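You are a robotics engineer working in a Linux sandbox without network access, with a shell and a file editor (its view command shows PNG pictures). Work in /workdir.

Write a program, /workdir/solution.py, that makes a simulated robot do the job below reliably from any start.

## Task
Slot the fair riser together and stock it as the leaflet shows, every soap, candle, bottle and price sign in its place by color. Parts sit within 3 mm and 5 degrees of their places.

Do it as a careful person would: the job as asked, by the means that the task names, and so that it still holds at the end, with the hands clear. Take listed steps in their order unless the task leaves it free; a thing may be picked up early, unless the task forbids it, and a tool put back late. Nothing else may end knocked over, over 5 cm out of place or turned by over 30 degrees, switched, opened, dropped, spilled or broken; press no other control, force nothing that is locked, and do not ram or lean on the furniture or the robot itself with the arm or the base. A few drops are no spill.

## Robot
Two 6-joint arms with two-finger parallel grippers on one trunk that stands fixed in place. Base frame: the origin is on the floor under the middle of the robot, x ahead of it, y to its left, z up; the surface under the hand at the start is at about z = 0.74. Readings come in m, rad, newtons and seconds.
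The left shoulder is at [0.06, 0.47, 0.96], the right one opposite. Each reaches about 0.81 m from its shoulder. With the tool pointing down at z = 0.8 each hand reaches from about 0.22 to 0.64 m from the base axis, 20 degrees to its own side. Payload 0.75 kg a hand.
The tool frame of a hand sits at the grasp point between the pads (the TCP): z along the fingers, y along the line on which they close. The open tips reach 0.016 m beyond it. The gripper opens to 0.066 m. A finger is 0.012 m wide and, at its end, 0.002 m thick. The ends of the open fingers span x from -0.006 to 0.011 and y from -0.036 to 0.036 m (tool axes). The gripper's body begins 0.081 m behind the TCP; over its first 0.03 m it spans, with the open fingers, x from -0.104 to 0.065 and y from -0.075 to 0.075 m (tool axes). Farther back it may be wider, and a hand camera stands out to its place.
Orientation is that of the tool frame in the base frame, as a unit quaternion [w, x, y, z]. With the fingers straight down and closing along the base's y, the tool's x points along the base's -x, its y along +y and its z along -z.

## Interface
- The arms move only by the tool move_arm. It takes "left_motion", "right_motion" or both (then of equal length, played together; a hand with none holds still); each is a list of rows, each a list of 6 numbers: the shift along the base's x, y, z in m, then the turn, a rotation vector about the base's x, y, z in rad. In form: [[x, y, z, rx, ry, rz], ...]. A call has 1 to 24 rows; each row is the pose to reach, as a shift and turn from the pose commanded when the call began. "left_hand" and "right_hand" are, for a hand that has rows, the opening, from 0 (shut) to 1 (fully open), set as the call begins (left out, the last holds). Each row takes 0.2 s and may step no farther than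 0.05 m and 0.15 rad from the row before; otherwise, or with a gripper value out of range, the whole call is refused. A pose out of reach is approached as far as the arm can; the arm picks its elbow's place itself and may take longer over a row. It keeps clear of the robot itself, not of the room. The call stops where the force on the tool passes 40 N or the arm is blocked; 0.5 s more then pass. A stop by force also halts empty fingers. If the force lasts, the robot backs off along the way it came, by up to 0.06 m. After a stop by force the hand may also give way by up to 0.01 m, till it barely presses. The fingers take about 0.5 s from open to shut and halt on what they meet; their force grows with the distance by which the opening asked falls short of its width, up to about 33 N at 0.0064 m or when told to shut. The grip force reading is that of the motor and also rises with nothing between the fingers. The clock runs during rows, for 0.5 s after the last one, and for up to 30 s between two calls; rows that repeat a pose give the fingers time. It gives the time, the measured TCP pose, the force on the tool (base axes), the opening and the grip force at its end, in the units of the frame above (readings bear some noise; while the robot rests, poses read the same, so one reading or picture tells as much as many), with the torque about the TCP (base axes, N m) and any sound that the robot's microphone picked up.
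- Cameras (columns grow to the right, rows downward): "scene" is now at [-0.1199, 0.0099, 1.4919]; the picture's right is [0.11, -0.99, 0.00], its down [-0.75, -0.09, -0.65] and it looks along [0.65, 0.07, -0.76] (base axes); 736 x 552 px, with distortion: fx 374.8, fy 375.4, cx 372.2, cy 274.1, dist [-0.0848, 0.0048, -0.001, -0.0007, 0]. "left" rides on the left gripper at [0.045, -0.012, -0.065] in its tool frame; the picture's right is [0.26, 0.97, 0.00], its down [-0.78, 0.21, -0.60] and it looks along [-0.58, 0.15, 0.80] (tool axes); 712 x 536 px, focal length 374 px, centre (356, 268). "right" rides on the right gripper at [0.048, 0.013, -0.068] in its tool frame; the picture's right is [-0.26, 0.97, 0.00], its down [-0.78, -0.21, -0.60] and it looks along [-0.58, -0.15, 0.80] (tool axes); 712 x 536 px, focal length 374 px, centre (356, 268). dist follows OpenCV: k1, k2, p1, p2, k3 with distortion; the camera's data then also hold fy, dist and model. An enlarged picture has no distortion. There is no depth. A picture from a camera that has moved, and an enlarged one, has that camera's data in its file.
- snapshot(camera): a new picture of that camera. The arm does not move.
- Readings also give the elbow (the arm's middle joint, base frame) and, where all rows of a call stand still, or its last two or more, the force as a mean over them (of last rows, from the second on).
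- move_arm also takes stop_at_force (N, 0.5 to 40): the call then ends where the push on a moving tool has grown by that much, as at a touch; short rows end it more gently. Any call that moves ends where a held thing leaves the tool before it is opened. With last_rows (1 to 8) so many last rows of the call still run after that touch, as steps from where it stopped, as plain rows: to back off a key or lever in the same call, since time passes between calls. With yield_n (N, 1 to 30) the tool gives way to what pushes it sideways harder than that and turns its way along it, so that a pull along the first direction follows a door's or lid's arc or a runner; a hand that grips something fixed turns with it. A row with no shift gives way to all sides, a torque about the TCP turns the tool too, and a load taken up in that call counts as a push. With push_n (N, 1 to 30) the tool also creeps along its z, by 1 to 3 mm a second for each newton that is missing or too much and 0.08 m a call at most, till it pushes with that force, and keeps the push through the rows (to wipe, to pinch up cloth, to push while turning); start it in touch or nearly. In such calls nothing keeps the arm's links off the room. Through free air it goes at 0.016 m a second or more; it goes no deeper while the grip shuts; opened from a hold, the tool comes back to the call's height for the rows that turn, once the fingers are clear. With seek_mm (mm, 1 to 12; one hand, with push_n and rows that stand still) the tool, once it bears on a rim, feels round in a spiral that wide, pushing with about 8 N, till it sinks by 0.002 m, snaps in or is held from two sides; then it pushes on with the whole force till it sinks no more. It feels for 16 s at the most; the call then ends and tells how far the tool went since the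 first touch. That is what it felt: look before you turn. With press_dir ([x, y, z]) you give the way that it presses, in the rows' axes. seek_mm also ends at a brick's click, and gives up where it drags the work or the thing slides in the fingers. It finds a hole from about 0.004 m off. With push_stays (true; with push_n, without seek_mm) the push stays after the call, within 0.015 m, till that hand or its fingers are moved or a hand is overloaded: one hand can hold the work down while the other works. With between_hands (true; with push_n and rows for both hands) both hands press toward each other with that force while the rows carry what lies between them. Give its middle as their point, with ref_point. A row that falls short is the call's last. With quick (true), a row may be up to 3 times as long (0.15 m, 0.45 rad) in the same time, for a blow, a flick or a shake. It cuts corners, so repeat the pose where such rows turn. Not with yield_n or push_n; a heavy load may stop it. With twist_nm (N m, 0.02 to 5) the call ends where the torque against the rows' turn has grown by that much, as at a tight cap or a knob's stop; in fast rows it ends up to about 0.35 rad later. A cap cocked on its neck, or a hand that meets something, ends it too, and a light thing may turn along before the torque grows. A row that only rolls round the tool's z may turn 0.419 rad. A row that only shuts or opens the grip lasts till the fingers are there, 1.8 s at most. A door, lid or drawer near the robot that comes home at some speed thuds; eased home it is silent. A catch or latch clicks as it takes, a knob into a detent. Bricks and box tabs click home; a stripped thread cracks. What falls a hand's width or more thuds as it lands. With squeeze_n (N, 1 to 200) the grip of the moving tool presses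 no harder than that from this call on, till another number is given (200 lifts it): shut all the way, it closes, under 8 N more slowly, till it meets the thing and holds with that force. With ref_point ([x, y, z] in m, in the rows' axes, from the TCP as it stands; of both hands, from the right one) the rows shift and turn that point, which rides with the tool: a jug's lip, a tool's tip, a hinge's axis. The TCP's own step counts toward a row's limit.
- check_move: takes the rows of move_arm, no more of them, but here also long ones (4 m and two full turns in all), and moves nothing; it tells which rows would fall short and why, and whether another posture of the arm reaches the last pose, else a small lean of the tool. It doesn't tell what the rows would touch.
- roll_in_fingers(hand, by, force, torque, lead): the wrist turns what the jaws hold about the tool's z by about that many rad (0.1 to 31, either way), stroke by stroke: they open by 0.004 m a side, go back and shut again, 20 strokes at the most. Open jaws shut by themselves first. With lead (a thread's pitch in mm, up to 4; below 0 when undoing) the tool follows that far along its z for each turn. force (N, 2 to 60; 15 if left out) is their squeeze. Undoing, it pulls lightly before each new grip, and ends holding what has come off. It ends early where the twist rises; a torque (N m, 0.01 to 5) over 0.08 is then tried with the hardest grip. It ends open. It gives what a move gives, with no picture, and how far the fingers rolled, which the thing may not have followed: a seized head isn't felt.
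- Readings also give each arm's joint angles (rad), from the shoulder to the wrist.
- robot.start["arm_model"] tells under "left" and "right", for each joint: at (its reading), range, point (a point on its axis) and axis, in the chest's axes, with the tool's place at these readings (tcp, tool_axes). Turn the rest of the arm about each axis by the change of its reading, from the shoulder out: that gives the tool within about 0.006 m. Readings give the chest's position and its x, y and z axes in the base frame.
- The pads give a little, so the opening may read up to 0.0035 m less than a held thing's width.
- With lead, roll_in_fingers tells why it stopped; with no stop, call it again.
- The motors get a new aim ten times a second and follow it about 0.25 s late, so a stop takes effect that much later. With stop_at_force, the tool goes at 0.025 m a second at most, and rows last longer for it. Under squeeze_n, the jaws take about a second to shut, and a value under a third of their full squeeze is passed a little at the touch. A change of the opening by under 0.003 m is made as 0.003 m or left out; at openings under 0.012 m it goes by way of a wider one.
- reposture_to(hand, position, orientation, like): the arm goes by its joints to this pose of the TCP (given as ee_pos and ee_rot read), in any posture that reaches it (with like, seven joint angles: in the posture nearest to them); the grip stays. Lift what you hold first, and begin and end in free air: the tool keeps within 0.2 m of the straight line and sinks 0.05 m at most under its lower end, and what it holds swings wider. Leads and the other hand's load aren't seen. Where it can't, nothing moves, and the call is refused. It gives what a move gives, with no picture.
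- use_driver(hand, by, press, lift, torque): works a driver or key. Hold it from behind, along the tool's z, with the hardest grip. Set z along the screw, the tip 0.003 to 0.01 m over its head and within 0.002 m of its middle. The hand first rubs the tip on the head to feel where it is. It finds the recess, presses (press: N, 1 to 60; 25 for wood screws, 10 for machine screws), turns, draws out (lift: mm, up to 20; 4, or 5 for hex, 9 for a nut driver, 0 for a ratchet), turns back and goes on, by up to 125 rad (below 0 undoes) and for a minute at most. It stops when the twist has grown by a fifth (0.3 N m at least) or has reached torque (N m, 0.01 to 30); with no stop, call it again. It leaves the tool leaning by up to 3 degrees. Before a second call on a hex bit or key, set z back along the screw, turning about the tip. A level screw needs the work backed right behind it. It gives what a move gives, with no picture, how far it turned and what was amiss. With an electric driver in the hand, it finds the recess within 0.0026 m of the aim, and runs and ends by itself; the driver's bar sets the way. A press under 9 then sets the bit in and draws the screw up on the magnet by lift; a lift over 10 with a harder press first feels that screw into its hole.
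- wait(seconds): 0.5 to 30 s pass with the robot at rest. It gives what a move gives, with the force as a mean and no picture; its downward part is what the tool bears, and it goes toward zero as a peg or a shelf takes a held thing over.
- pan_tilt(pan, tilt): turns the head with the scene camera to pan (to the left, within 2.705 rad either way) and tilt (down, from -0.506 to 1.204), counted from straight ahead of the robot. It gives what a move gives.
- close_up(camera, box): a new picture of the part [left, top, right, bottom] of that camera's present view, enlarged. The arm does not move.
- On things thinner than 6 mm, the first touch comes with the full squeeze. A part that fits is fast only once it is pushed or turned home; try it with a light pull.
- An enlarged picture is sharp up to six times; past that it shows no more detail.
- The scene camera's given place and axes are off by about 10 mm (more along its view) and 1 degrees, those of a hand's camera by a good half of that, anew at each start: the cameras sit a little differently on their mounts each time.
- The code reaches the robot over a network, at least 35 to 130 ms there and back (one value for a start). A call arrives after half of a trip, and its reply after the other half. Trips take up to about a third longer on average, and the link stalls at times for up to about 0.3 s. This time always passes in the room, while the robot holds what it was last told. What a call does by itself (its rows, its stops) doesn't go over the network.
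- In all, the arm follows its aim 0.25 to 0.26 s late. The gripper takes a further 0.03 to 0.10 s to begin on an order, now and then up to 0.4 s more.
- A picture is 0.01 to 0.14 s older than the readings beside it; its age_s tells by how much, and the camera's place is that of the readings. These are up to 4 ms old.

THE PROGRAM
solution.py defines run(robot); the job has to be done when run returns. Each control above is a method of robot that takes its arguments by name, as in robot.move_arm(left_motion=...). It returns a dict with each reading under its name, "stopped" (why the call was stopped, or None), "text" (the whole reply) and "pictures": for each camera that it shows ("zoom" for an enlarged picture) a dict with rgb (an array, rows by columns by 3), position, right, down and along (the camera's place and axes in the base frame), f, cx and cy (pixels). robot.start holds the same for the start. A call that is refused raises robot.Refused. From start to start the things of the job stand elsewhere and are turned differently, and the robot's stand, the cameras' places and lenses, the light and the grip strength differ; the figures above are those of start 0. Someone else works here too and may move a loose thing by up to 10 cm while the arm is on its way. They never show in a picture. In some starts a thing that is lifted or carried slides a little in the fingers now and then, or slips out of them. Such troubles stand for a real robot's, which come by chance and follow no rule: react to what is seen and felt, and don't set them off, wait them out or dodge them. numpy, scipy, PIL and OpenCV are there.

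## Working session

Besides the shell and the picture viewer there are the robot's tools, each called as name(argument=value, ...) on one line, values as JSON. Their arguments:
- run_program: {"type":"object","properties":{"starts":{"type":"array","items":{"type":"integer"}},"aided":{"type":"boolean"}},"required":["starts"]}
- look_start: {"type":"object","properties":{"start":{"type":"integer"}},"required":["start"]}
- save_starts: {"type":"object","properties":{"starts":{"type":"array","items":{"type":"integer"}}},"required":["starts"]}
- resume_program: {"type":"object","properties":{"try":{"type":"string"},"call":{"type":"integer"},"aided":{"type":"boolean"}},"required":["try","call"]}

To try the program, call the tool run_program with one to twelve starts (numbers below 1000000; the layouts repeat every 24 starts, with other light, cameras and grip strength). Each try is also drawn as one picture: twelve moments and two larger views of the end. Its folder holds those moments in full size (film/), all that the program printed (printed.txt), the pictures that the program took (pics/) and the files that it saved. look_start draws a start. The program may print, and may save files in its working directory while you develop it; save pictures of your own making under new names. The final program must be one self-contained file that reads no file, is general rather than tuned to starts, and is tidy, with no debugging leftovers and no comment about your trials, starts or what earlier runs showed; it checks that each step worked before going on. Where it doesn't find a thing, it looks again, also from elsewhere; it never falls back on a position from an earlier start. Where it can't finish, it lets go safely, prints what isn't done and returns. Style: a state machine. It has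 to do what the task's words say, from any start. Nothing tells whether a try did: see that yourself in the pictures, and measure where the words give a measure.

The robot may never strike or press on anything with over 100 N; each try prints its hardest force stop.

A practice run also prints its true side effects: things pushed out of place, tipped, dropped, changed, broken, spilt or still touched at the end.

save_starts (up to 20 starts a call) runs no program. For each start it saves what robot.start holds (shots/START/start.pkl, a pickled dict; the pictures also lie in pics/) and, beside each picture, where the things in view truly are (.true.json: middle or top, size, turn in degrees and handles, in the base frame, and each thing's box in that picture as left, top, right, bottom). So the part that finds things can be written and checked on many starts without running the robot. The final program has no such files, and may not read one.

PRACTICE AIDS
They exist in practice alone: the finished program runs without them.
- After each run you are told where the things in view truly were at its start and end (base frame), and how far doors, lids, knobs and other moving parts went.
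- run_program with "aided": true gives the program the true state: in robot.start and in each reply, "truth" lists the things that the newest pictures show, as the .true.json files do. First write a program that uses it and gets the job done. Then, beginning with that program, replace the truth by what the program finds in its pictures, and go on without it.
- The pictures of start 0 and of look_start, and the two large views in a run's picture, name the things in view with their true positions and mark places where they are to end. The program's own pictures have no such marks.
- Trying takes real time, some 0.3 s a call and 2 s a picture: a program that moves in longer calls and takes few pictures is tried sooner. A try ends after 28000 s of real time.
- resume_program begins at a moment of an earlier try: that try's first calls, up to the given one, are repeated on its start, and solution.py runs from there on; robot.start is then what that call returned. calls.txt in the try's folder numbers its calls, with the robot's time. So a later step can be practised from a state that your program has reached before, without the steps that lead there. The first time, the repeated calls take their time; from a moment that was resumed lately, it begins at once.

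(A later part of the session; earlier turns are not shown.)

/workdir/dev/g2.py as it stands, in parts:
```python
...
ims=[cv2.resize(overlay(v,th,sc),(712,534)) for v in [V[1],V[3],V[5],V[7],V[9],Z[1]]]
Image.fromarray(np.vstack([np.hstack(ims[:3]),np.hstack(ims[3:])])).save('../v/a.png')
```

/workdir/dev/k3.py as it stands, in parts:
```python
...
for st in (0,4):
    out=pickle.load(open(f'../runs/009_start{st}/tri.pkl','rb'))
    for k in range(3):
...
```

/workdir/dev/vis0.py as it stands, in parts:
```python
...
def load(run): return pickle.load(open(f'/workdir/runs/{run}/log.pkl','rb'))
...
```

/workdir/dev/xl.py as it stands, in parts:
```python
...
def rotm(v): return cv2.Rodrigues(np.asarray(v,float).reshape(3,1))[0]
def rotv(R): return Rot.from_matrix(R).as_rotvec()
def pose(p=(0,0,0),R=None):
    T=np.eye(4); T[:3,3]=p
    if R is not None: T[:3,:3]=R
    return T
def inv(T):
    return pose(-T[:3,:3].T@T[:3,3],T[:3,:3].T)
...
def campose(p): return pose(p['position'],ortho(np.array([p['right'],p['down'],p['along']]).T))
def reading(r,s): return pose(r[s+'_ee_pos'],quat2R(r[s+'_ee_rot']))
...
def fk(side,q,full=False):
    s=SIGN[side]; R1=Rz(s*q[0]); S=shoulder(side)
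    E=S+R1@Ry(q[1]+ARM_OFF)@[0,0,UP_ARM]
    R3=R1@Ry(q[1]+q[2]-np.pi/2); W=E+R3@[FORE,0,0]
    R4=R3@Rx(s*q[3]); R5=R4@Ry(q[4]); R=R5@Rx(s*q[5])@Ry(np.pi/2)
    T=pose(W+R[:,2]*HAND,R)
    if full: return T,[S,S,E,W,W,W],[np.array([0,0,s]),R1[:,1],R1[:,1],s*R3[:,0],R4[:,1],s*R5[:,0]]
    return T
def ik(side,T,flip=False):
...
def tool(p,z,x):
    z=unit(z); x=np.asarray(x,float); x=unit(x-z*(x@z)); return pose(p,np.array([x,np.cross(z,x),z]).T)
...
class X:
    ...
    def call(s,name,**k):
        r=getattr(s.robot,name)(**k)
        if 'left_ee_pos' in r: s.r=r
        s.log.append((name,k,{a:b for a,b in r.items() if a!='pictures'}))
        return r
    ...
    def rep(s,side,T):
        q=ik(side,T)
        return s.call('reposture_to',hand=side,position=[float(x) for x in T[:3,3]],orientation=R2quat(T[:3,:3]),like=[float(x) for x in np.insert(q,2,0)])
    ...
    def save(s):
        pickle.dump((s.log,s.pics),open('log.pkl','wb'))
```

View /workdir/v/a.png

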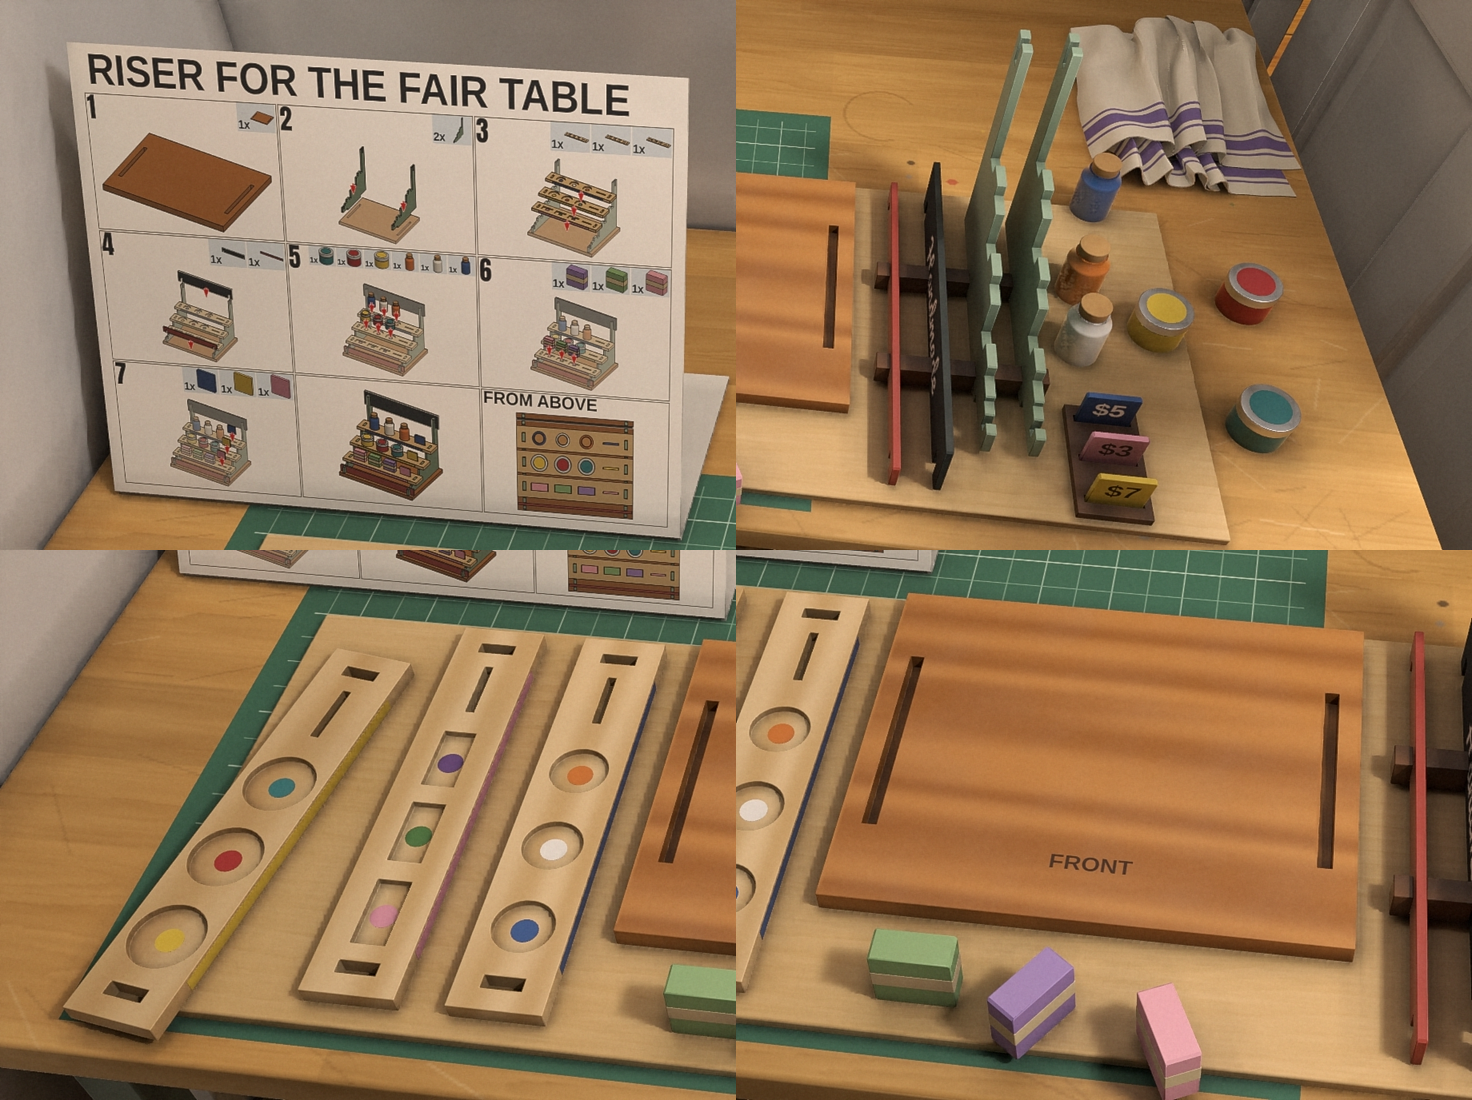

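View /workdir/v/b.png

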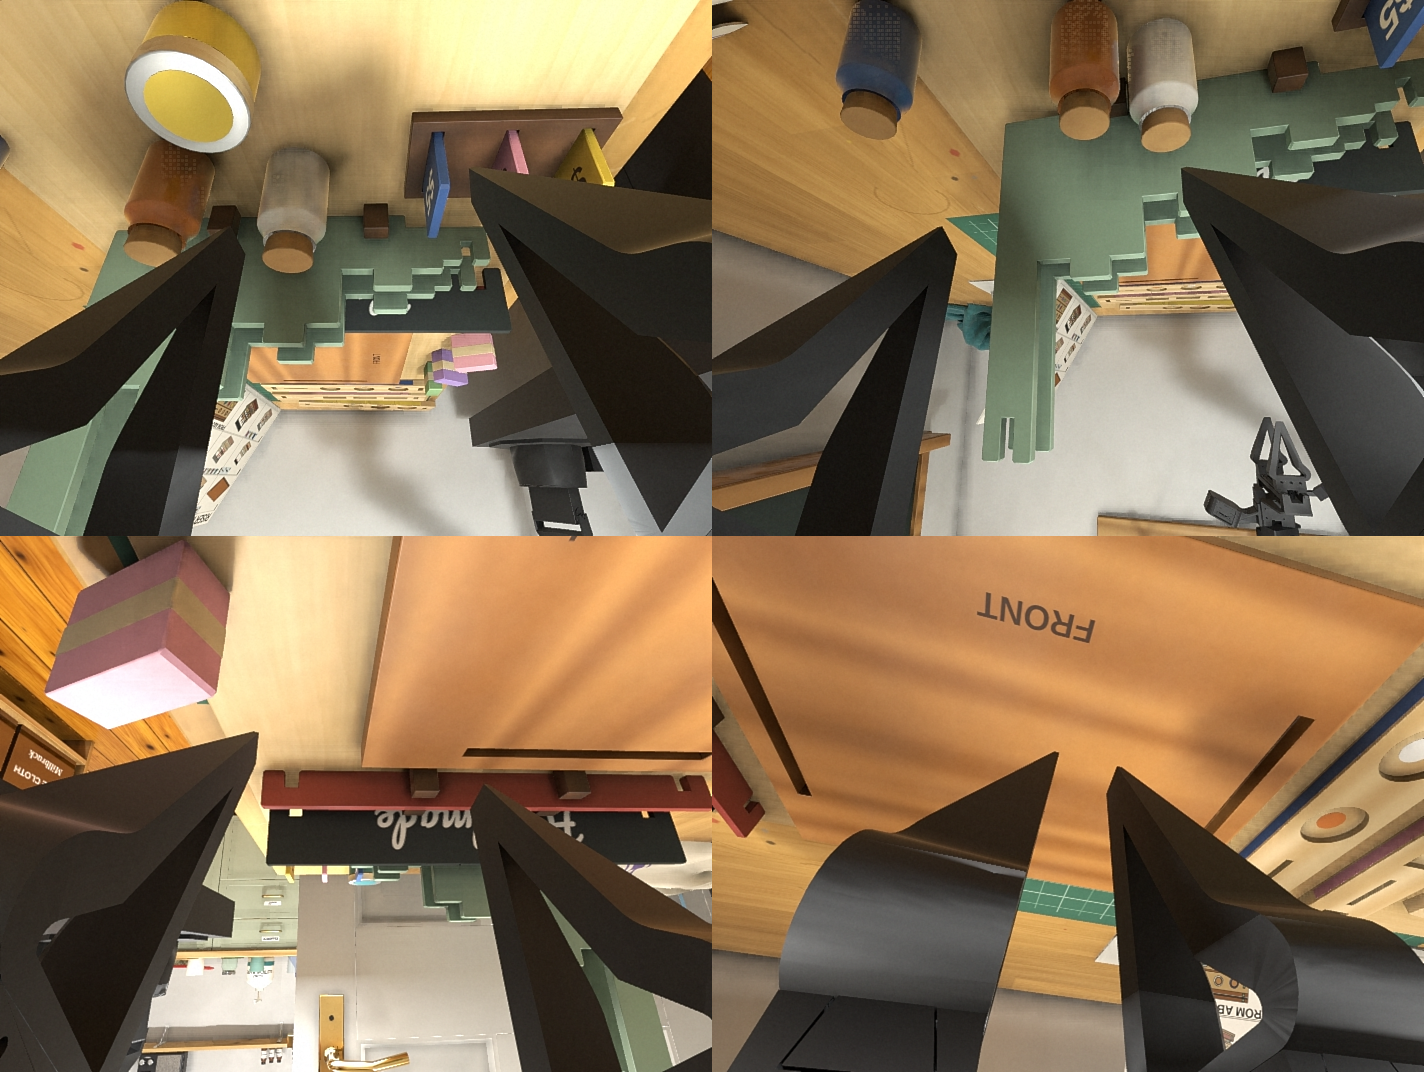

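```bash
cd /workdir/dev; cat > k4.py <<'E'
from vis0 import *
import matplotlib; matplotlib.use('Agg'); import matplotlib.pyplot as plt
fig,ax=plt.subplots(2,6,figsize=(18,7))
for i,st in enumerate((0,4)):
    D=pickle.load(open(f'../runs/009_start{st}/tri.pkl','rb'))
    for k in range(3):
        d=[x for x in D if x[0]==k]; Q=np.array([x[1] for x in d]); M=np.array([x[3] for x in d]); M2=np.array([x[2] for x in d])
        for j in range(6): ax[i,j].plot((Q[:,j]-Q[0,j])*1e3,(M2[:,j]-Q[:,j])*1e3,'.-'); ax[i,j].grid(True)
        print(st,k,Q[0],(M-M2).std(0)*1e3,(M-M2).mean(0)*1e3)
plt.tight_layout(); plt.savefig('../v/a.png',dpi=80)
log,p=load('009_start0'); print(log[5][2]['text']); print({k:v for k,v in log[5][2].items() if k!='text'})
E
python k4.py; head -20 ../runs/009_start0/calls.txt | cut -c1-200
```

```text
1 0.1 s snapshot
2 2.8 s reposture_to
3 3.6 s move_arm
4 4.5 s move_arm
5 5.3 s move_arm
6 6.2 s move_arm
7 7.0 s move_arm
8 7.9 s move_arm
9 8.8 s move_arm
10 9.7 s move_arm
11 10.5 s move_arm
12 11.4 s move_arm
13 12.3 s move_arm
14 13.1 s move_arm
15 13.9 s move_arm
16 14.8 s move_arm
17 15.6 s move_arm
18 16.5 s move_arm
19 17.4 s move_arm
20 18.2 s move_armTraceback (most recent call last):
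  File "/workdir/dev/k4.py", line 2, in <module>
    import matplotlib; matplotlib.use('Agg'); import matplotlib.pyplot as plt
    ^^^^^^^^^^^^^^^^^
ModuleNotFoundError: No module named 'matplotlib'
```

```bash
cd /workdir/dev; cat > k4.py <<'E'
from vis0 import *
for i,st in enumerate((0,4)):
    D=pickle.load(open(f'../runs/009_start{st}/tri.pkl','rb'))
    for k in range(3):
        d=[x for x in D if x[0]==k]; Q=np.array([x[1] for x in d]); M=np.array([x[3] for x in d]); M2=np.array([x[2] for x in d])
        print(st,k,Q[0],(M-M2).std(0)*1e3)
        if st==0 and k<2:
            for j in range(6): print('  j',j,' '.join('%3.0f'%x for x in (M2[:,j]-Q[:,j])*1e3))
log,p=load('009_start0'); print(log[5][2]['text']); print({k:v for k,v in log[5][2].items() if k!='text'})
E
python k4.py
```

```text
0 0 [ 0.4119  0.3773  1.7181  0.1228  0.8993 -1.2357] [0.7719 0.8243 0.9702 1.2994 1.251  1.6523]
  j 0   2  -0  -3  -4  -3  -3  -3  -3  -3  -0   2   4   4   2   4   3   3   5   3   3   3   2   4   4   4   2  -1  -3  -2   3   0  -2  -2  -0  -3  -4  -3  -2  -1  -3
  j 1   7   7   4   8   4   6   5   5   5  12  17  22  27  32  35  37  33  35  34  34  36  35  32  33  35  30  25  20  15  10   5   5   5   7   7   4   6   6   5   7
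  j 2  -1   6   9  13  16  16  15  15  17   6   1  -4  -5  -0  -5  -6  -2  -6  -5  -5  -5  -5  -3  -2  -6  -1   4   9   9  14  16  14  17  13  11  16  14  16  17  13
  j 3  -3  -1  -2  -5  -9  -1  -6  -3  -8  -3  -3  -1  -2   3  -2   1   1  -3   0  -2  -2   3  -6   1  -1  -8  -9  -9   0  -9  -3  -5  -4  -9  -2  -7   2  -3  -8   1
  j 4   3  -2  -3  -3  -8  -6  -4  -7  -7   3   5   8  11   4   9   9   2   7   8   8   9   7   4   3   8   3  -0  -5   1  -3  -2  -2  -5  -3  -0  -5  -3  -4  -6  -2
  j 5   2  -5  -4  -1  -2  -5  -2  -2  -0   5   5  -0   3   1   3   4  -1   2   3   3   5   4   6   4   4   4   4  -1  -6   8  -2  -5   4   2  -1  -4  -2  -4   5  -2
0 1 [ 0.6149  0.6459  1.2219 -0.0182  0.7783  0.1778] [0.5348 0.7994 1.1452 1.2258 1.4655 1.6156]
  j 0  -2  -4  -6  -2  -4  -2  -2  -2  -3  -0   2   5   3   5   0   3   3   2   4   6   6   4   4   5   2  -0  -3  -3  -5   2  -1  -3  -1  -3  -2  -4  -4  -2  -3  -2
  j 1   8   7   5   6   8   8   8   7   7  14  19  24  29  32  37  38  42  40  41  43  42  40  38  38  38  33  28  21  16  11   8   7   7   9   7   7   8  10   8   7
  j 2  10  15  18  18  18  16  16  17  17   9   4  -1  -6  -6  -1   1  -2  -2  -2  -3  -3  -1   1   3   5  10  15  18  18  18  19  16  15  13  17  16  14  13  14  17
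  j 3   4   4   5   0  -4  -4  -5  -3  -1   0   2  -2   1  -4   6  -1   4   2   0  -2  -4   1   1   1   4  -1  -8   3   3  -7  -5  -5  -8  -4  -2  -2  -4  -5  -5  -7
  j 4   7   1  -3  -2  -6  -2  -3  -5  -5   9  12  10  15  13   8   2   7   9   7   8   8   6   4   2  -0  -1  -4  -6  -4  -0  -4  -2  -1  -1  -3  -2  -0  -0  -0  -3
  j 5  -5  -7 -12  -1  -4  -8   1  -4  -7   2   0   3   4   9  -5   0   2  -5   0   5  10   1   4   7  -4   2  -1  -6 -10   6  -2  -7   5   0  -1  -6  -8   3  -2  -2
0 2 [0.4182 0.0101 2.2451 0.     0.8863 0.4182] [0.8851 0.8607 0.9344 1.1297 0.9803 1.3355]
4 0 [ 0.4119  0.3773  1.7181  0.1228  0.8993 -1.2357] [0.7831 0.7179 1.0064 1.2049 1.1725 1.5565]
4 1 [ 0.6149  0.6459  1.2219 -0.0182  0.7783  0.1778] [0.6921 0.744  1.3636 1.3682 1.7538 1.5169]
4 2 [0.4182 0.0101 2.2451 0.     0.8863 0.4182] [0.8109 0.8177 0.9801 1.3124 1.0829 1.5375]
time: 6.2
left_ee_pos: [0.4649, 0.2687, 0.8606]
left_ee_rot: [0.075, 0.701, 0.708, -0.028]
left_contact_force: [-10.7, 4.5, 0.4]
left_ft_torque: [-0.04, -0.36, -0.03]
left_gripper_width: 0.066
left_finger_force: 0.0
left_joint angles: [0.415, 0.4, 0.0, 1.716, 0.133, 0.911, -1.222]
left_elbow: [0.217, 0.4009, 1.2128]
right_ee_pos: [0.3857, -0.2869, 1.0369]
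right_ee_rot: [-0.007, -0.001, 1.0, -0.004]
right_contact_force: [1.6, 1.0, 1.4]
right_ft_torque: [-0.11, 0.11, -0.01]
right_gripper_width: 0.066
right_finger_force: 0.0
right_joint angles: [0.513, 0.059, 0.0, 1.574, 0.0, 1.524, 0.51]
right_elbow: [0.1271, -0.432, 1.2558]
left joints allow a turn about the tool's z of: [1.745, -4.189]
chest position: [0.0, -0.0001, 0.96]
chest axes: [[1.0, 0.0, 0.0], [0.0, 1.0, 0.0], [0.0, 0.0, 1.0]]
head pan, tilt: [0.113, 0.857]
{'stopped': None, 'time': 6.2, 'left_ee_pos': [0.4649, 0.2687, 0.8606], 'left_ee_rot': [0.075, 0.701, 0.708, -0.028], 'left_contact_force': [-10.7, 4.5, 0.4], 'left_ft_torque': [-0.04, -0.36, -0.03], 'left_gripper_width': 0.066, 'left_finger_force': 0.0, 'left_joint angles': [0.415, 0.4, 0.0, 1.716, 0.133, 0.911, -1.222], 'left_elbow': [0.217, 0.4009, 1.2128], 'right_ee_pos': [0.3857, -0.2869, 1.0369], 'right_ee_rot': [-0.007, -0.001, 1.0, -0.004], 'right_contact_force': [1.6, 1.0, 1.4], 'right_ft_torque': [-0.11, 0.11, -0.01], 'right_gripper_width': 0.066, 'right_finger_force': 0.0, 'right_joint angles': [0.513, 0.059, 0.0, 1.574, 0.0, 1.524, 0.51], 'right_elbow': [0.1271, -0.432, 1.2558], "left joints allow a turn about the tool's z of": [1.745, -4.189], 'chest position': [0.0, -0.0001, 0.96], 'chest axes': [[1.0, 0.0, 0.0], [0.0, 1.0, 0.0], [0.0, 0.0, 1.0]], 'head pan, tilt': [0.113, 0.857]}
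```

```bash
cd /workdir/dev; cat > k4.py <<'E'
from vis0 import *
D=pickle.load(open(f'../runs/009_start0/tri.pkl','rb'))
for k in range(2):
    d=[x for x in D if x[0]==k]; Q=np.array([x[1] for x in d]); M=np.array([x[3] for x in d]); M2=np.array([x[2] for x in d])
    for j in range(6):
        print('  j',j,'pose ',' '.join('%3.0f'%x for x in (M[:,j]-Q[:,j])*1e3))
        print('  j',j,'joint',' '.join('%3.0f'%x for x in (M2[:,j]-Q[:,j])*1e3))
log,p=load('009_start0')
print(np.array([np.r_[r['right_ee_pos'],r['right_ee_rot'],r['right_joint angles']] for n,k,r in log[1:14]]))
log,p=load('008_start0')
for n in ['s36','s37','s38','s39']: print(p[n]['position'],p[n]['along'],p[n]['right'],p[n]['r']['left_ee_pos'],p[n]['r']['left_ee_rot'],p[n]['r']['left_joint angles'])
print([ (k,v) for k,v in log[0][2].items()])
E
python k4.py
```

```text
  j 0 pose    2  -2  -3  -5  -3  -4  -3  -5  -3   0   3   4   3   1   3   3   2   3   2   2   4   2   5   3   4   2  -0  -3  -3   2  -1  -4  -2   0  -3  -3  -5  -3  -2  -4
  j 0 joint   2  -0  -3  -4  -3  -3  -3  -3  -3  -0   2   4   4   2   4   3   3   5   3   3   3   2   4   4   4   2  -1  -3  -2   3   0  -2  -2  -0  -3  -4  -3  -2  -1  -3
  j 1 pose    5   5   3   5   2   3   4   4   3  12  17  21  25  30  34  35  32  33  33  33  33  34  29  32  34  28  22  17  12   8   3   3   2   4   6   3   4   4   3   6
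  j 1 joint   7   7   4   8   4   6   5   5   5  12  17  22  27  32  35  37  33  35  34  34  36  35  32  33  35  30  25  20  15  10   5   5   5   7   7   4   6   6   5   7
  j 2 pose    3   8  11  16  19  19  16  17  18   9   2  -2  -3   2  -1  -4  -0  -3  -4  -3  -3  -2   0  -1  -5   2   7  12  13  15  18  15  19  15  12  17  17  18  18  13
  j 2 joint  -1   6   9  13  16  16  15  15  17   6   1  -4  -5  -0  -5  -6  -2  -6  -5  -5  -5  -5  -3  -2  -6  -1   4   9   9  14  16  14  17  13  11  16  14  16  17  13
  j 3 pose   -2   1  -3  -3  -7  -1  -6   0  -5  -0  -2  -1   2   4  -0   2   5  -1   3   1   1   7  -5   1   2  -6  -8  -7   0  -9  -0  -1  -2  -9   1  -6   3  -2  -6   2
  j 3 joint  -3  -1  -2  -5  -9  -1  -6  -3  -8  -3  -3  -1  -2   3  -2   1   1  -3   0  -2  -2   3  -6   1  -1  -8  -9  -9   0  -9  -3  -5  -4  -9  -2  -7   2  -3  -8   1
  j 4 pose    0  -3  -4  -6 -10  -8  -5  -7  -9   2   6   7   9   3   6   8   1   4   8   8   8   7   1   1   6   0  -1  -6  -2  -3  -5  -1  -6  -4   1  -5  -5  -6  -6  -0
  j 4 joint   3  -2  -3  -3  -8  -6  -4  -7  -7   3   5   8  11   4   9   9   2   7   8   8   9   7   4   3   8   3  -0  -5   1  -3  -2  -2  -5  -3  -0  -5  -3  -4  -6  -2
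  j 5 pose    3  -8  -3  -2  -4  -4  -1  -3  -2   5   7   0   0   1   2   5  -4   1  -0   4   5   2   8   4   1   3   3   1  -4  10  -3  -7   2   3  -4  -3  -2  -5   3  -1
  j 5 joint   2  -5  -4  -1  -2  -5  -2  -2  -0   5   5  -0   3   1   3   4  -1   2   3   3   5   4   6   4   4   4   4  -1  -6   8  -2  -5   4   2  -1  -4  -2  -4   5  -2
  j 0 pose   -2  -4  -6  -3  -4  -3  -1  -3  -3  -0   2   4   3   5   1   3   2   2   4   5   6   4   4   4   3  -0  -2  -3  -4   1  -1  -3  -0  -3  -3  -5  -3  -1  -3  -2
  j 0 joint  -2  -4  -6  -2  -4  -2  -2  -2  -3  -0   2   5   3   5   0   3   3   2   4   6   6   4   4   5   2  -0  -3  -3  -5   2  -1  -3  -1  -3  -2  -4  -4  -2  -3  -2
  j 1 pose    7   6   4   4   6   6   6   4   6  11  17  20  26  31  36  36  40  39  39  41  40  38  36  37  37  30  25  19  16  10   6   6   5   8   6   5   6   7   6   4
  j 1 joint   8   7   5   6   8   8   8   7   7  14  19  24  29  32  37  38  42  40  41  43  42  40  38  38  38  33  28  21  16  11   8   7   7   9   7   7   8  10   8   7
  j 2 pose   12  18  21  21  19  18  18  22  18  12   6   4  -4  -5   0   5   1  -0   1  -1   0   1   5   5   6  15  19  23  19  21  21  18  19  14  20  19  17  15  17  19
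  j 2 joint  10  15  18  18  18  16  16  17  17   9   4  -1  -6  -6  -1   1  -2  -2  -2  -3  -3  -1   1   3   5  10  15  18  18  18  19  16  15  13  17  16  14  13  14  17
  j 3 pose    6   5   4  -1  -1  -4  -5  -2  -1  -2   0  -2   1  -2   6   0   3   2   0  -1  -4   2   2   1   3  -2 -10   2   5  -8  -6  -4  -8  -3  -2   0  -6  -8  -6  -6
  j 3 joint   4   4   5   0  -4  -4  -5  -3  -1   0   2  -2   1  -4   6  -1   4   2   0  -2  -4   1   1   1   4  -1  -8   3   3  -7  -5  -5  -8  -4  -2  -2  -4  -5  -5  -7
  j 4 pose    6  -2  -3  -7  -7  -4  -6  -7  -5   7  12   5  13  13   7   0   5   6   6   7   6   5   2   2   1  -6  -7 -10  -5  -4  -5  -3  -3  -1  -5  -5  -3  -1  -3  -5
  j 4 joint   7   1  -3  -2  -6  -2  -3  -5  -5   9  12  10  15  13   8   2   7   9   7   8   8   6   4   2  -0  -1  -4  -6  -4  -0  -4  -2  -1  -1  -3  -2  -0  -0  -0  -3
  j 5 pose   -6  -6 -13   2  -3  -5   4  -4  -6   6   2   5   6   9  -5   0   5  -4   1   6   9   1   4   7   2   3   3  -4  -9   7  -1  -6   5   0  -2  -8  -4   6   0  -1
  j 5 joint  -5  -7 -12  -1  -4  -8   1  -4  -7   2   0   3   4   9  -5   0   2  -5   0   5  10   1   4   7  -4   2  -1  -6 -10   6  -2  -7   5   0  -1  -6  -8   3  -2  -2
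[[ 0.3857 -0.2868  1.037  -0.006  -0.002   1.     -0.004   0.513   0.061   0.      1.574   0.      1.524   0.51  ]
 [ 0.3857 -0.2869  1.0369 -0.006  -0.001   1.     -0.004   0.513   0.059   0.      1.574   0.      1.524   0.51  ]
 [ 0.3857 -0.2869  1.0369 -0.007  -0.001   1.     -0.004   0.513   0.059   0.      1.574   0.      1.524   0.51  ]
 [ 0.3857 -0.2869  1.0369 -0.007  -0.001   1.     -0.004   0.513   0.059   0.      1.574   0.      1.524   0.51  ]
 [ 0.3857 -0.2869  1.0369 -0.007  -0.001   1.     -0.004   0.513   0.059   0.      1.574   0.      1.524   0.51  ]
 [ 0.3857 -0.2869  1.0368 -0.007  -0.001   1.     -0.004   0.513   0.059   0.      1.574   0.      1.524   0.51  ]
 [ 0.3857 -0.2869  1.0368 -0.007  -0.001   1.     -0.004   0.513   0.059   0.      1.574   0.      1.522   0.51  ]
 [ 0.3857 -0.2869  1.0368 -0.007  -0.001   1.     -0.004   0.513   0.059   0.      1.574   0.      1.522   0.51  ]
 [ 0.3856 -0.287   1.0368 -0.007  -0.001   1.     -0.004   0.513   0.059   0.      1.576   0.      1.522   0.51  ]
 [ 0.3856 -0.287   1.0368 -0.007  -0.001   1.     -0.004   0.513   0.059   0.      1.576   0.      1.522   0.51  ]
 [ 0.3856 -0.287   1.0368 -0.007  -0.001   1.     -0.004   0.513   0.059   0.      1.576   0.      1.522   0.51  ]
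 [ 0.3856 -0.287   1.0368 -0.007  -0.001   1.     -0.004   0.513   0.059   0.      1.576   0.      1.522   0.51  ]
 [ 0.3856 -0.287   1.0368 -0.007  -0.001   1.     -0.004   0.513   0.059   0.      1.576   0.      1.522   0.51  ]]
[0.4549 0.3175 0.9148] [ 0.2235 -0.6888 -0.6896] [0.9662 0.2497 0.0637] [0.4733, 0.2633, 0.8591] [0.089, 0.708, 0.7, -0.016] [0.424, 0.412, 0.0, 1.703, 0.119, 0.876, -1.229]
[0.4548 0.3176 0.9148] [ 0.223  -0.6886 -0.69  ] [0.9663 0.2496 0.0632] [0.4732, 0.2634, 0.8591] [0.088, 0.708, 0.7, -0.016] [0.424, 0.412, 0.0, 1.703, 0.119, 0.876, -1.229]
[0.4548 0.3176 0.9148] [ 0.2227 -0.6885 -0.6902] [0.9663 0.2495 0.0628] [0.4731, 0.2634, 0.859] [0.087, 0.708, 0.7, -0.016] [0.424, 0.412, 0.0, 1.703, 0.119, 0.876, -1.229]
[0.4547 0.3176 0.9148] [ 0.2224 -0.6884 -0.6904] [0.9664 0.2494 0.0625] [0.473, 0.2635, 0.859] [0.087, 0.708, 0.7, -0.016] [0.424, 0.412, 0.0, 1.703, 0.119, 0.878, -1.229]
[('stopped', None), ('text', 'taken'), ('taken', ''), ('truth', [{'name': 'riser base', 'centre': [0.5, 0.096, 0.756], 'size': [0.31, 0.255, 0.014], 'yaw': -90.0, 'tilt': 0, 'foot_top_z': [0.749, 0.763]}, {'name': 'stepped side', 'centre': [0.468, -0.164, 0.861], 'size': [0.25, 0.008, 0.225], 'yaw': 0.0, 'tilt': 0, 'foot_top_z': [0.749, 0.974]}, {'name': 'stepped side', 'centre': [0.468, -0.201, 0.861], 'size': [0.25, 0.008, 0.225], 'yaw': 0.0, 'tilt': 0, 'foot_top_z': [0.749, 0.974]}, {'name': 'front rail', 'centre': [0.465, -0.094, 0.762], 'size': [0.31, 0.006, 0.026], 'yaw': 0.0, 'tilt': 0, 'foot_top_z': [0.749, 0.775]}, {'name': 'header sign', 'centre': [0.465, -0.128, 0.777], 'size': [0.31, 0.006, 0.056], 'yaw': 0.0, 'tilt': 0, 'foot_top_z': [0.749, 0.805]}, {'name': 'soap shelf', 'centre': [0.465, 0.394, 0.755], 'size': [0.31, 0.058, 0.012], 'yaw': 0.0, 'tilt':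 0, 'foot_top_z': [0.749, 0.761]}, {'name': 'pink guest soap', 'centre': [0.296, 0.039, 0.77], 'size': [0.046, 0.02, 0.042], 'yaw': 25.0, 'tilt': 0, 'foot_top_z': [0.749, 0.791]}, {'name': 'green guest soap', 'centre': [0.325, 0.181, 0.77], 'size': [0.046, 0.02, 0.042], 'yaw': -90.0, 'tilt': 0, 'foot_top_z': [0.749, 0.791]}, {'name': 'purple guest soap', 'centre': [0.311, 0.114, 0.77], 'size': [0.046, 0.02, 0.042], 'yaw': 144.0, 'tilt': 0, 'foot_top_z': [0.749, 0.791]}, {'name': 'pink price sign', 'centre': [0.349, -0.259, 0.771], 'size': [0.042, 0.005, 0.04], 'yaw': -90.0, 'tilt': 0, 'foot_top_z': [0.751, 0.791]}, {'name': 'candle shelf', 'centre': [0.431, 0.501, 0.755], 'size': [0.31, 0.058, 0.012], 'yaw': -9.0, 'tilt': 0, 'foot_top_z': [0.749, 0.761]}, {'name': 'yellow travel candle', 'centre': [0.487, -0.317, 0.766], 'size': [0.045, 0.045, 0.034], 'yaw': -90.0, 'tilt': 0, 'foot_top_z': [0.749, 0.783]}, {'name': 'red travel candle', 'centre': [0.534, -0.403, 0.757], 'size': [0.045, 0.045, 0.034], 'yaw': 14.0, 'tilt': 0, 'foot_top_z': [0.74, 0.774]}, {'name': 'teal travel candle', 'centre': [0.402, -0.386, 0.757], 'size': [0.045, 0.045, 0.034], 'yaw': 162.0, 'tilt': 0, 'foot_top_z': [0.74, 0.774]}, {'name': 'yellow price sign', 'centre': [0.313, -0.259, 0.771], 'size': [0.042, 0.005, 0.04], 'yaw': -90.0, 'tilt': 0, 'foot_top_z': [0.751, 0.791]}, {'name': 'bottle shelf', 'centre': [0.465, 0.306, 0.755], 'size': [0.31, 0.058, 0.012], 'yaw': 0.0, 'tilt': 0, 'foot_top_z': [0.749, 0.761]}])]
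```

```bash
cd /workdir/dev; cat > k4.py <<'E'
from vis0 import *
for run in ['008_start0']:
    log,p=load(run)
    S=pickle.load(open(f'../shots/0/start.pkl','rb')); C=reading(S,'left')
    H=inv(reading(S,'left'))@campose(S['pictures']['left'])
    mv=[k for n,k,r in log if n=='move_arm']
    Cs=[]
    for k in mv:
        d=np.array(k['left_motion'][-1]); C=pose(C[:3,3]+d[:3],rotm(d[3:])@C[:3,:3]); Cs.append(C)
    Cs=Cs[-37:]; T0=None
    for i in range(37):
        T=campose(p['s%d'%i])@inv(H)
        if T0 is None: T0=T; q0=ik('left',T); c0=ik('left',Cs[0])
        print(i,((Cs[i][:3,3]-Cs[0][:3,3])*1e3).round(1),((T[:3,3]-T0[:3,3])*1e3).round(1),((ik('left',Cs[i])-c0)*1e3).round(1),((ik('left',T)-q0)*1e3).round(1))
E
python k4.py
```

```text
0 [0. 0. 0.] [0. 0. 0.] [0. 0. 0. 0. 0. 0.] [0. 0. 0. 0. 0. 0.]
1 [1. 0. 0.] [ 1.2 -0.4 -0.5] [-1.   2.5 -4.3  0.1  1.8 -0.9] [-0.2  4.3 -5.2 -0.1  0.9 -0.5]
2 [2. 0. 0.] [ 2.3 -1.1 -0.8] [-1.9  5.1 -8.5  0.2  3.6 -1.8] [  0.1   8.5 -11.1  -0.2   2.7   0. ]
3 [3. 0. 0.] [ 2.7 -1.3 -0.5] [ -2.9   7.6 -12.8   0.2   5.4  -2.6] [  0.2   9.1 -13.4  -0.2   4.2  -0.1]
4 [4. 0. 0.] [ 3.7 -1.9 -0.5] [ -3.9  10.2 -17.1   0.3   7.2  -3.5] [  0.4  12.8 -19.5  -0.3   7.1   0.2]
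5 [3. 0. 0.] [ 3.9 -2.  -0.4] [ -2.9   7.6 -12.8   0.2   5.4  -2.6] [  0.4  13.2 -20.5  -0.3   7.5   0.2]
6 [2. 0. 0.] [ 4.  -2.  -0.4] [-1.9  5.1 -8.5  0.2  3.6 -1.8] [  0.3  13.4 -20.9  -0.5   7.7   0.2]
7 [1. 0. 0.] [ 3.9 -2.  -0.5] [-1.   2.5 -4.3  0.1  1.8 -0.9] [  0.4  13.4 -20.5  -0.5   7.5   0.3]
8 [0. 0. 0.] [ 3.7 -1.9 -0.7] [0. 0. 0. 0. 0. 0.] [  0.4  13.4 -19.6  -0.5   7.2   0.2]
9 [-1.  0.  0.] [ 2.  -1.2 -2.7] [ 1.  -2.5  4.2 -0.1 -1.8  0.9] [  0.6  13.7 -13.   -0.6   4.6   0.6]
10 [-2.  0.  0.] [ 1.1 -1.1 -3.5] [ 2.  -5.1  8.5 -0.2 -3.6  1.8] [  1.4  13.6 -10.1  -0.7   3.5   1.2]
11 [-1.  0.  0.] [ 1.  -1.1 -3.5] [ 1.  -2.5  4.2 -0.1 -1.8  0.9] [ 1.5 13.4 -9.8 -0.8  3.5  1.3]
12 [0. 0. 0.] [ 1.  -1.2 -3.4] [0. 0. 0. 0. 0. 0.] [  1.8  13.3 -10.   -0.9   3.7   1.5]
13 [0. 1. 0.] [ 1.  -1.2 -3.4] [-2.1 -1.2  1.9  0.6 -0.6 -2.5] [ 1.8 13.2 -9.8 -0.9  3.4  1.4]
14 [0. 2. 0.] [ 1.  -1.2 -3.4] [-4.2 -2.3  3.9  1.2 -1.2 -5.1] [ 1.6 13.  -9.5 -0.8  3.2  0.6]
15 [0. 3. 0.] [ 1.  -1.2 -3.4] [-6.4 -3.5  5.8  1.7 -1.8 -7.6] [ 1.6 13.  -9.5 -0.9  3.2  0.7]
16 [0. 4. 0.] [ 1.3 -0.2 -3.3] [ -8.5  -4.6   7.7   2.3  -2.4 -10.1] [-0.7 12.5 -8.9 -0.7  3.4 -3.8]
17 [0. 3. 0.] [ 1.3  0.  -3.4] [-6.4 -3.5  5.8  1.7 -1.8 -7.6] [-1.1 12.5 -8.5 -0.6  3.1 -3.9]
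18 [0. 2. 0.] [ 1.3  0.  -3.4] [-4.2 -2.3  3.9  1.2 -1.2 -5.1] [-1.1 12.5 -8.5 -0.7  3.  -3.8]
19 [0. 1. 0.] [ 1.3  0.  -3.4] [-2.1 -1.2  1.9  0.6 -0.6 -2.5] [-1.1 12.4 -8.4 -0.6  2.8 -3.9]
20 [0. 0. 0.] [ 1.4 -0.1 -3.3] [0. 0. 0. 0. 0. 0.] [-1.  12.4 -8.7 -0.7  2.8 -2.3]
21 [ 0. -1.  0.] [ 1.1 -1.1 -3.3] [ 2.1  1.2 -2.  -0.6  0.6  2.5] [ 1.3 12.5 -8.7 -0.4  1.9  0.9]
22 [ 0. -2.  0.] [ 0.8 -1.8 -3.2] [ 4.2  2.3 -3.9 -1.2  1.2  5. ] [ 2.9 12.4 -8.9 -0.6  1.9  3.4]
23 [ 0. -1.  0.] [ 1.  -1.9 -3.1] [ 2.1  1.2 -2.  -0.6  0.6  2.5] [ 3.  12.7 -9.8 -0.7  2.1  3.4]
24 [0. 0. 0.] [ 1.  -1.9 -3. ] [0. 0. 0. 0. 0. 0.] [ 3.  12.4 -9.7 -0.7  2.   3.3]
25 [0. 0. 1.] [ 1.1 -1.9 -2.9] [ 0.  -1.7 -1.  -0.2  2.7  0.4] [  2.9  12.4 -10.2  -0.7   2.3   3.3]
26 [0. 0. 2.] [ 0.6 -1.9 -2.7] [ 0.  -3.4 -2.1 -0.5  5.5  0.7] [  3.4  12.4 -11.2  -0.9   6.3   3.6]
27 [0. 0. 3.] [ 0.5 -1.9 -2.6] [ 0.  -5.1 -3.1 -0.7  8.2  1.1] [  3.4  12.5 -12.   -1.    8.6   3.7]
28 [0. 0. 4.] [-0.  -1.3 -2.5] [ 0.  -6.8 -4.2 -1.  11.   1.5] [  2.4  12.  -11.8  -0.8  12.4   2.5]
29 [0. 0. 3.] [ 0.1 -1.4 -2.3] [ 0.  -5.1 -3.1 -0.7  8.2  1.1] [  2.5  11.9 -12.5  -1.   12.9   2.7]
30 [0. 0. 2.] [ 0.1 -1.4 -2. ] [ 0.  -3.4 -2.1 -0.5  5.5  0.7] [  2.5  11.4 -12.4  -0.9  12.9   2.7]
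31 [0. 0. 1.] [ 0.6 -1.8 -2. ] [ 0.  -1.7 -1.  -0.2  2.7  0.4] [  3.1  12.  -13.5  -1.3  11.1   3.2]
32 [0. 0. 0.] [ 1.2 -1.9 -1.8] [0. 0. 0. 0. 0. 0.] [  2.9  11.4 -13.   -1.6   7.6   3.5]
33 [ 0.  0. -1.] [ 1.6 -1.9 -1.8] [ 0.   1.7  1.   0.2 -2.7 -0.4] [  2.7  11.3 -12.5  -1.6   5.1   3.4]
34 [ 0.  0. -2.] [ 2.1 -2.4 -1.7] [ 0.   3.5  2.   0.5 -5.5 -0.7] [  3.2  11.1 -11.9  -1.1   0.8   3.4]
35 [ 0.  0. -1.] [ 2.1 -2.4 -1.8] [ 0.   1.7  1.   0.2 -2.7 -0.4] [  3.2  11.4 -12.   -1.1   0.8   3.4]
36 [0. 0. 0.] [ 2.1 -2.4 -1.9] [0. 0. 0. 0. 0. 0.] [  3.2  11.6 -11.9  -1.    0.7   3.3]
```

```bash
cd /workdir/dev; cat > e7.py <<'E'
import sys,time; sys.path.insert(0,'/workdir/dev')
from vis0 import *
def rows(C,Ts): return [[float(a) for a in np.r_[T[:3,3]-C[:3,3],rotv(T[:3,:3]@C[:3,:3].T)]] for T in Ts]
def run(robot):
    x=X(robot); out={}
    try:
        T=tool([0.47,0.22,0.87],[0.15,-0.2,-1],[0,1,0])
        x.rep('left',T); q0=ik('left',T); C=fk('left',q0)
        d=np.array([12,40,-30,14,16,14])*1e-3
        schemes={'zero':[0],'fast':[-1,-1,0],'fasthold':[-1,-1,0,0,0,0],'slow':[-1,-1,-.6,-.4,-.3,-.2,-.15,-.1,-.05,0],
          'dither':[1,1,-.8,-.8,.64,.64,-.55,-.55,.48,.48,-.42,-.42,.36,.36,-.3,-.3,.25,.25,-.2,-.2,.15,.15,0],
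          'dither1':[(-1)**i*(1-i/23) for i in range(24)]}
        for name,s in schemes.items():
            res=[]; t0=time.time()
            for i in range(8):
                r=x.call('move_arm',left_motion=rows(C,[fk('left',q0+a*d*(1 if 'dith' not in name else (-1)**i)) for a in s]))
                res.append(np.r_[x.T('left')[:3,3]-C[:3,3],ik('left',x.T('left'))-q0]*1e3)
            res=np.array(res); print(name,'%.1f s/call'%((time.time()-t0)/8),list(r.get('pictures',{})),'mean',res.mean(0).round(1),'sd',res.std(0).round(2))
            print(' ',res[:,:3].T.round(1).tolist())
            x.call('wait',seconds=2); print('  after wait',((x.T('left')[:3,3]-C[:3,3])*1e3).round(1))
    finally: x.save()
E
cp e7.py ../solution.py
```

```text
(no output)
```

run_program(starts=[0])

```text
start 0: the program ran to its end; ended at 157 s after 55 calls; force stops 0; side effects: none; picture: runs/010_start0/film.png
truly, at the start (base frame, m): riser base middle [0.5, 0.096, 0.756], turned -90.0 degrees; stepped side middle [0.468, -0.164, 0.861], turned 0.0 degrees; stepped side middle [0.468, -0.201, 0.861], turned 0.0 degrees; front rail middle [0.465, -0.094, 0.762], turned 0.0 degrees; header sign middle [0.465, -0.128, 0.777], turned 0.0 degrees; soap shelf middle [0.465, 0.394, 0.755], turned 0.0 degrees; pink guest soap middle [0.296, 0.039, 0.77], turned 25.0 degrees; green guest soap middle [0.325, 0.181, 0.77], turned -90.0 degrees; purple guest soap middle [0.311, 0.114, 0.77], turned 144.0 degrees; pink price sign middle [0.349, -0.259, 0.771], turned -90.0 degrees; candle shelf middle [0.431, 0.501, 0.755], turned -9.0 degrees; yellow travel candle middle [0.487, -0.317, 0.766], turned -90.0 degrees; red travel candle middle [0.534, -0.403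, 0.757], turned 14.0 degrees; teal travel candle middle [0.402, -0.386, 0.757], turned 162.0 degrees; yellow price sign middle [0.313, -0.259, 0.771], turned -90.0 degrees; bottle shelf middle [0.465, 0.306, 0.755], turned 0.0 degrees
truly, at the end (base frame, m): riser base middle [0.5, 0.096, 0.756], turned -90.0 degrees; stepped side middle [0.468, -0.164, 0.861], turned 0.0 degrees; stepped side middle [0.468, -0.201, 0.861], turned 0.0 degrees; front rail middle [0.465, -0.094, 0.762], turned 0.0 degrees; header sign middle [0.465, -0.128, 0.777], turned 0.0 degrees; soap shelf middle [0.465, 0.394, 0.755], turned 0.0 degrees; pink guest soap middle [0.296, 0.039, 0.77], turned 25.0 degrees; green guest soap middle [0.325, 0.181, 0.77], turned -90.0 degrees; purple guest soap middle [0.311, 0.114, 0.77], turned 144.0 degrees; pink price sign middle [0.349, -0.259, 0.771], turned -90.0 degrees; candle shelf middle [0.431, 0.501, 0.755], turned -9.0 degrees; yellow travel candle middle [0.487, -0.317, 0.766], turned -90.0 degrees; red travel candle middle [0.534, -0.403, 0.757], turned 14.0 degrees; teal travel candle middle [0.402, -0.386, 0.757], turned 162.0 degrees; yellow price sign middle [0.313, -0.259, 0.771], turned -90.0 degrees; bottle shelf middle [0.465, 0.306, 0.755], turned 0.0 degrees
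zero 1.2 s/call [] mean [-2.2  0.1 -3.7  1.9  6.6  1.2  0.1  4.8  0.1] sd [0.13 0.25 0.44 0.51 0.73 1.04 0.97 1.3  1.21]
  [[-2.0, -2.1, -2.2, -2.2, -2.2, -2.3, -2.4, -2.4], [-0.3, -0.2, -0.1, 0.1, 0.2, 0.3, 0.4, 0.4], [-3.0, -3.2, -3.5, -3.7, -3.9, -4.1, -4.2, -4.3]]
  after wait [-2.5  0.4 -5. ]
fast 1.8 s/call [] mean [-3.7  4.5 -6.8 -3.1  4.  16.4 -4.3 -2.9 -3.1] sd [0.34 0.32 0.5  1.13 1.4  1.88 2.97 2.   4.09]
  [[-3.7, -4.1, -3.7, -3.6, -3.0, -3.8, -3.6, -4.2], [4.7, 4.1, 4.5, 4.7, 4.6, 5.1, 4.3, 4.1], [-6.8, -7.0, -6.7, -5.8, -6.4, -6.9, -7.2, -7.6]]
  after wait [-3.9  3.6 -7.3]
fasthold 2.6 s/call [] mean [-3.5  3.7 -7.2 -2.3  6.4 13.9 -2.6 -2.4 -3.3] sd [0.25 0.31 0.31 0.99 1.14 1.47 2.87 1.34 2.96]
  [[-3.4, -3.4, -3.7, -3.6, -3.4, -3.1, -3.7, -4.0], [3.8, 3.5, 4.1, 3.3, 3.6, 4.3, 3.6, 3.5], [-7.6, -7.6, -6.8, -6.8, -7.0, -7.3, -7.4, -7.0]]
  after wait [-3.8  3.4 -7. ]
slow 3.5 s/call [] mean [-4.2  4.  -6.5 -2.9  2.7 17.8 -0.  -3.7 -3.4] sd [0.35 0.61 0.51 1.51 0.89 1.08 3.   1.36 3.2 ]
  [[-3.8, -3.9, -4.6, -4.1, -4.9, -4.3, -4.0, -4.0], [4.1, 4.1, 3.3, 4.5, 2.8, 3.9, 4.9, 4.1], [-6.0, -6.5, -6.8, -7.1, -5.6, -6.1, -7.1, -6.7]]
  after wait [-3.5  3.7 -6.5]
dither 6.9 s/call [] mean [ -3.9   1.9 -11.2   0.8  18.8   7.2  -1.5   0.1  -0.8] sd [0.65 0.7  0.5  0.7  0.63 2.13 2.7  1.54 2.35]
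  [[-3.9, -3.1, -4.2, -5.1, -3.8, -3.5, -3.0, -4.4], [1.7, 1.8, 1.5, 2.5, 1.2, 3.0, 1.0, 2.8], [-11.0, -10.4, -11.2, -12.1, -11.1, -11.4, -10.6, -11.5]]
  after wait [ -4.    2.7 -11.3]
dither1 6.6 s/call [] mean [ -4.    1.7 -11.1   0.5  18.4   8.    2.   -1.1  -3.3] sd [0.45 0.3  0.34 0.66 0.55 1.39 2.46 2.38 3.01]
  [[-4.2, -4.0, -3.4, -4.0, -4.1, -4.9, -3.4, -4.1], [1.7, 1.7, 2.3, 1.4, 1.4, 1.3, 1.7, 1.8], [-11.6, -11.2, -10.4, -10.9, -11.0, -11.3, -11.4, -11.1]]
  after wait [ -3.9   1.7 -10.9]
```

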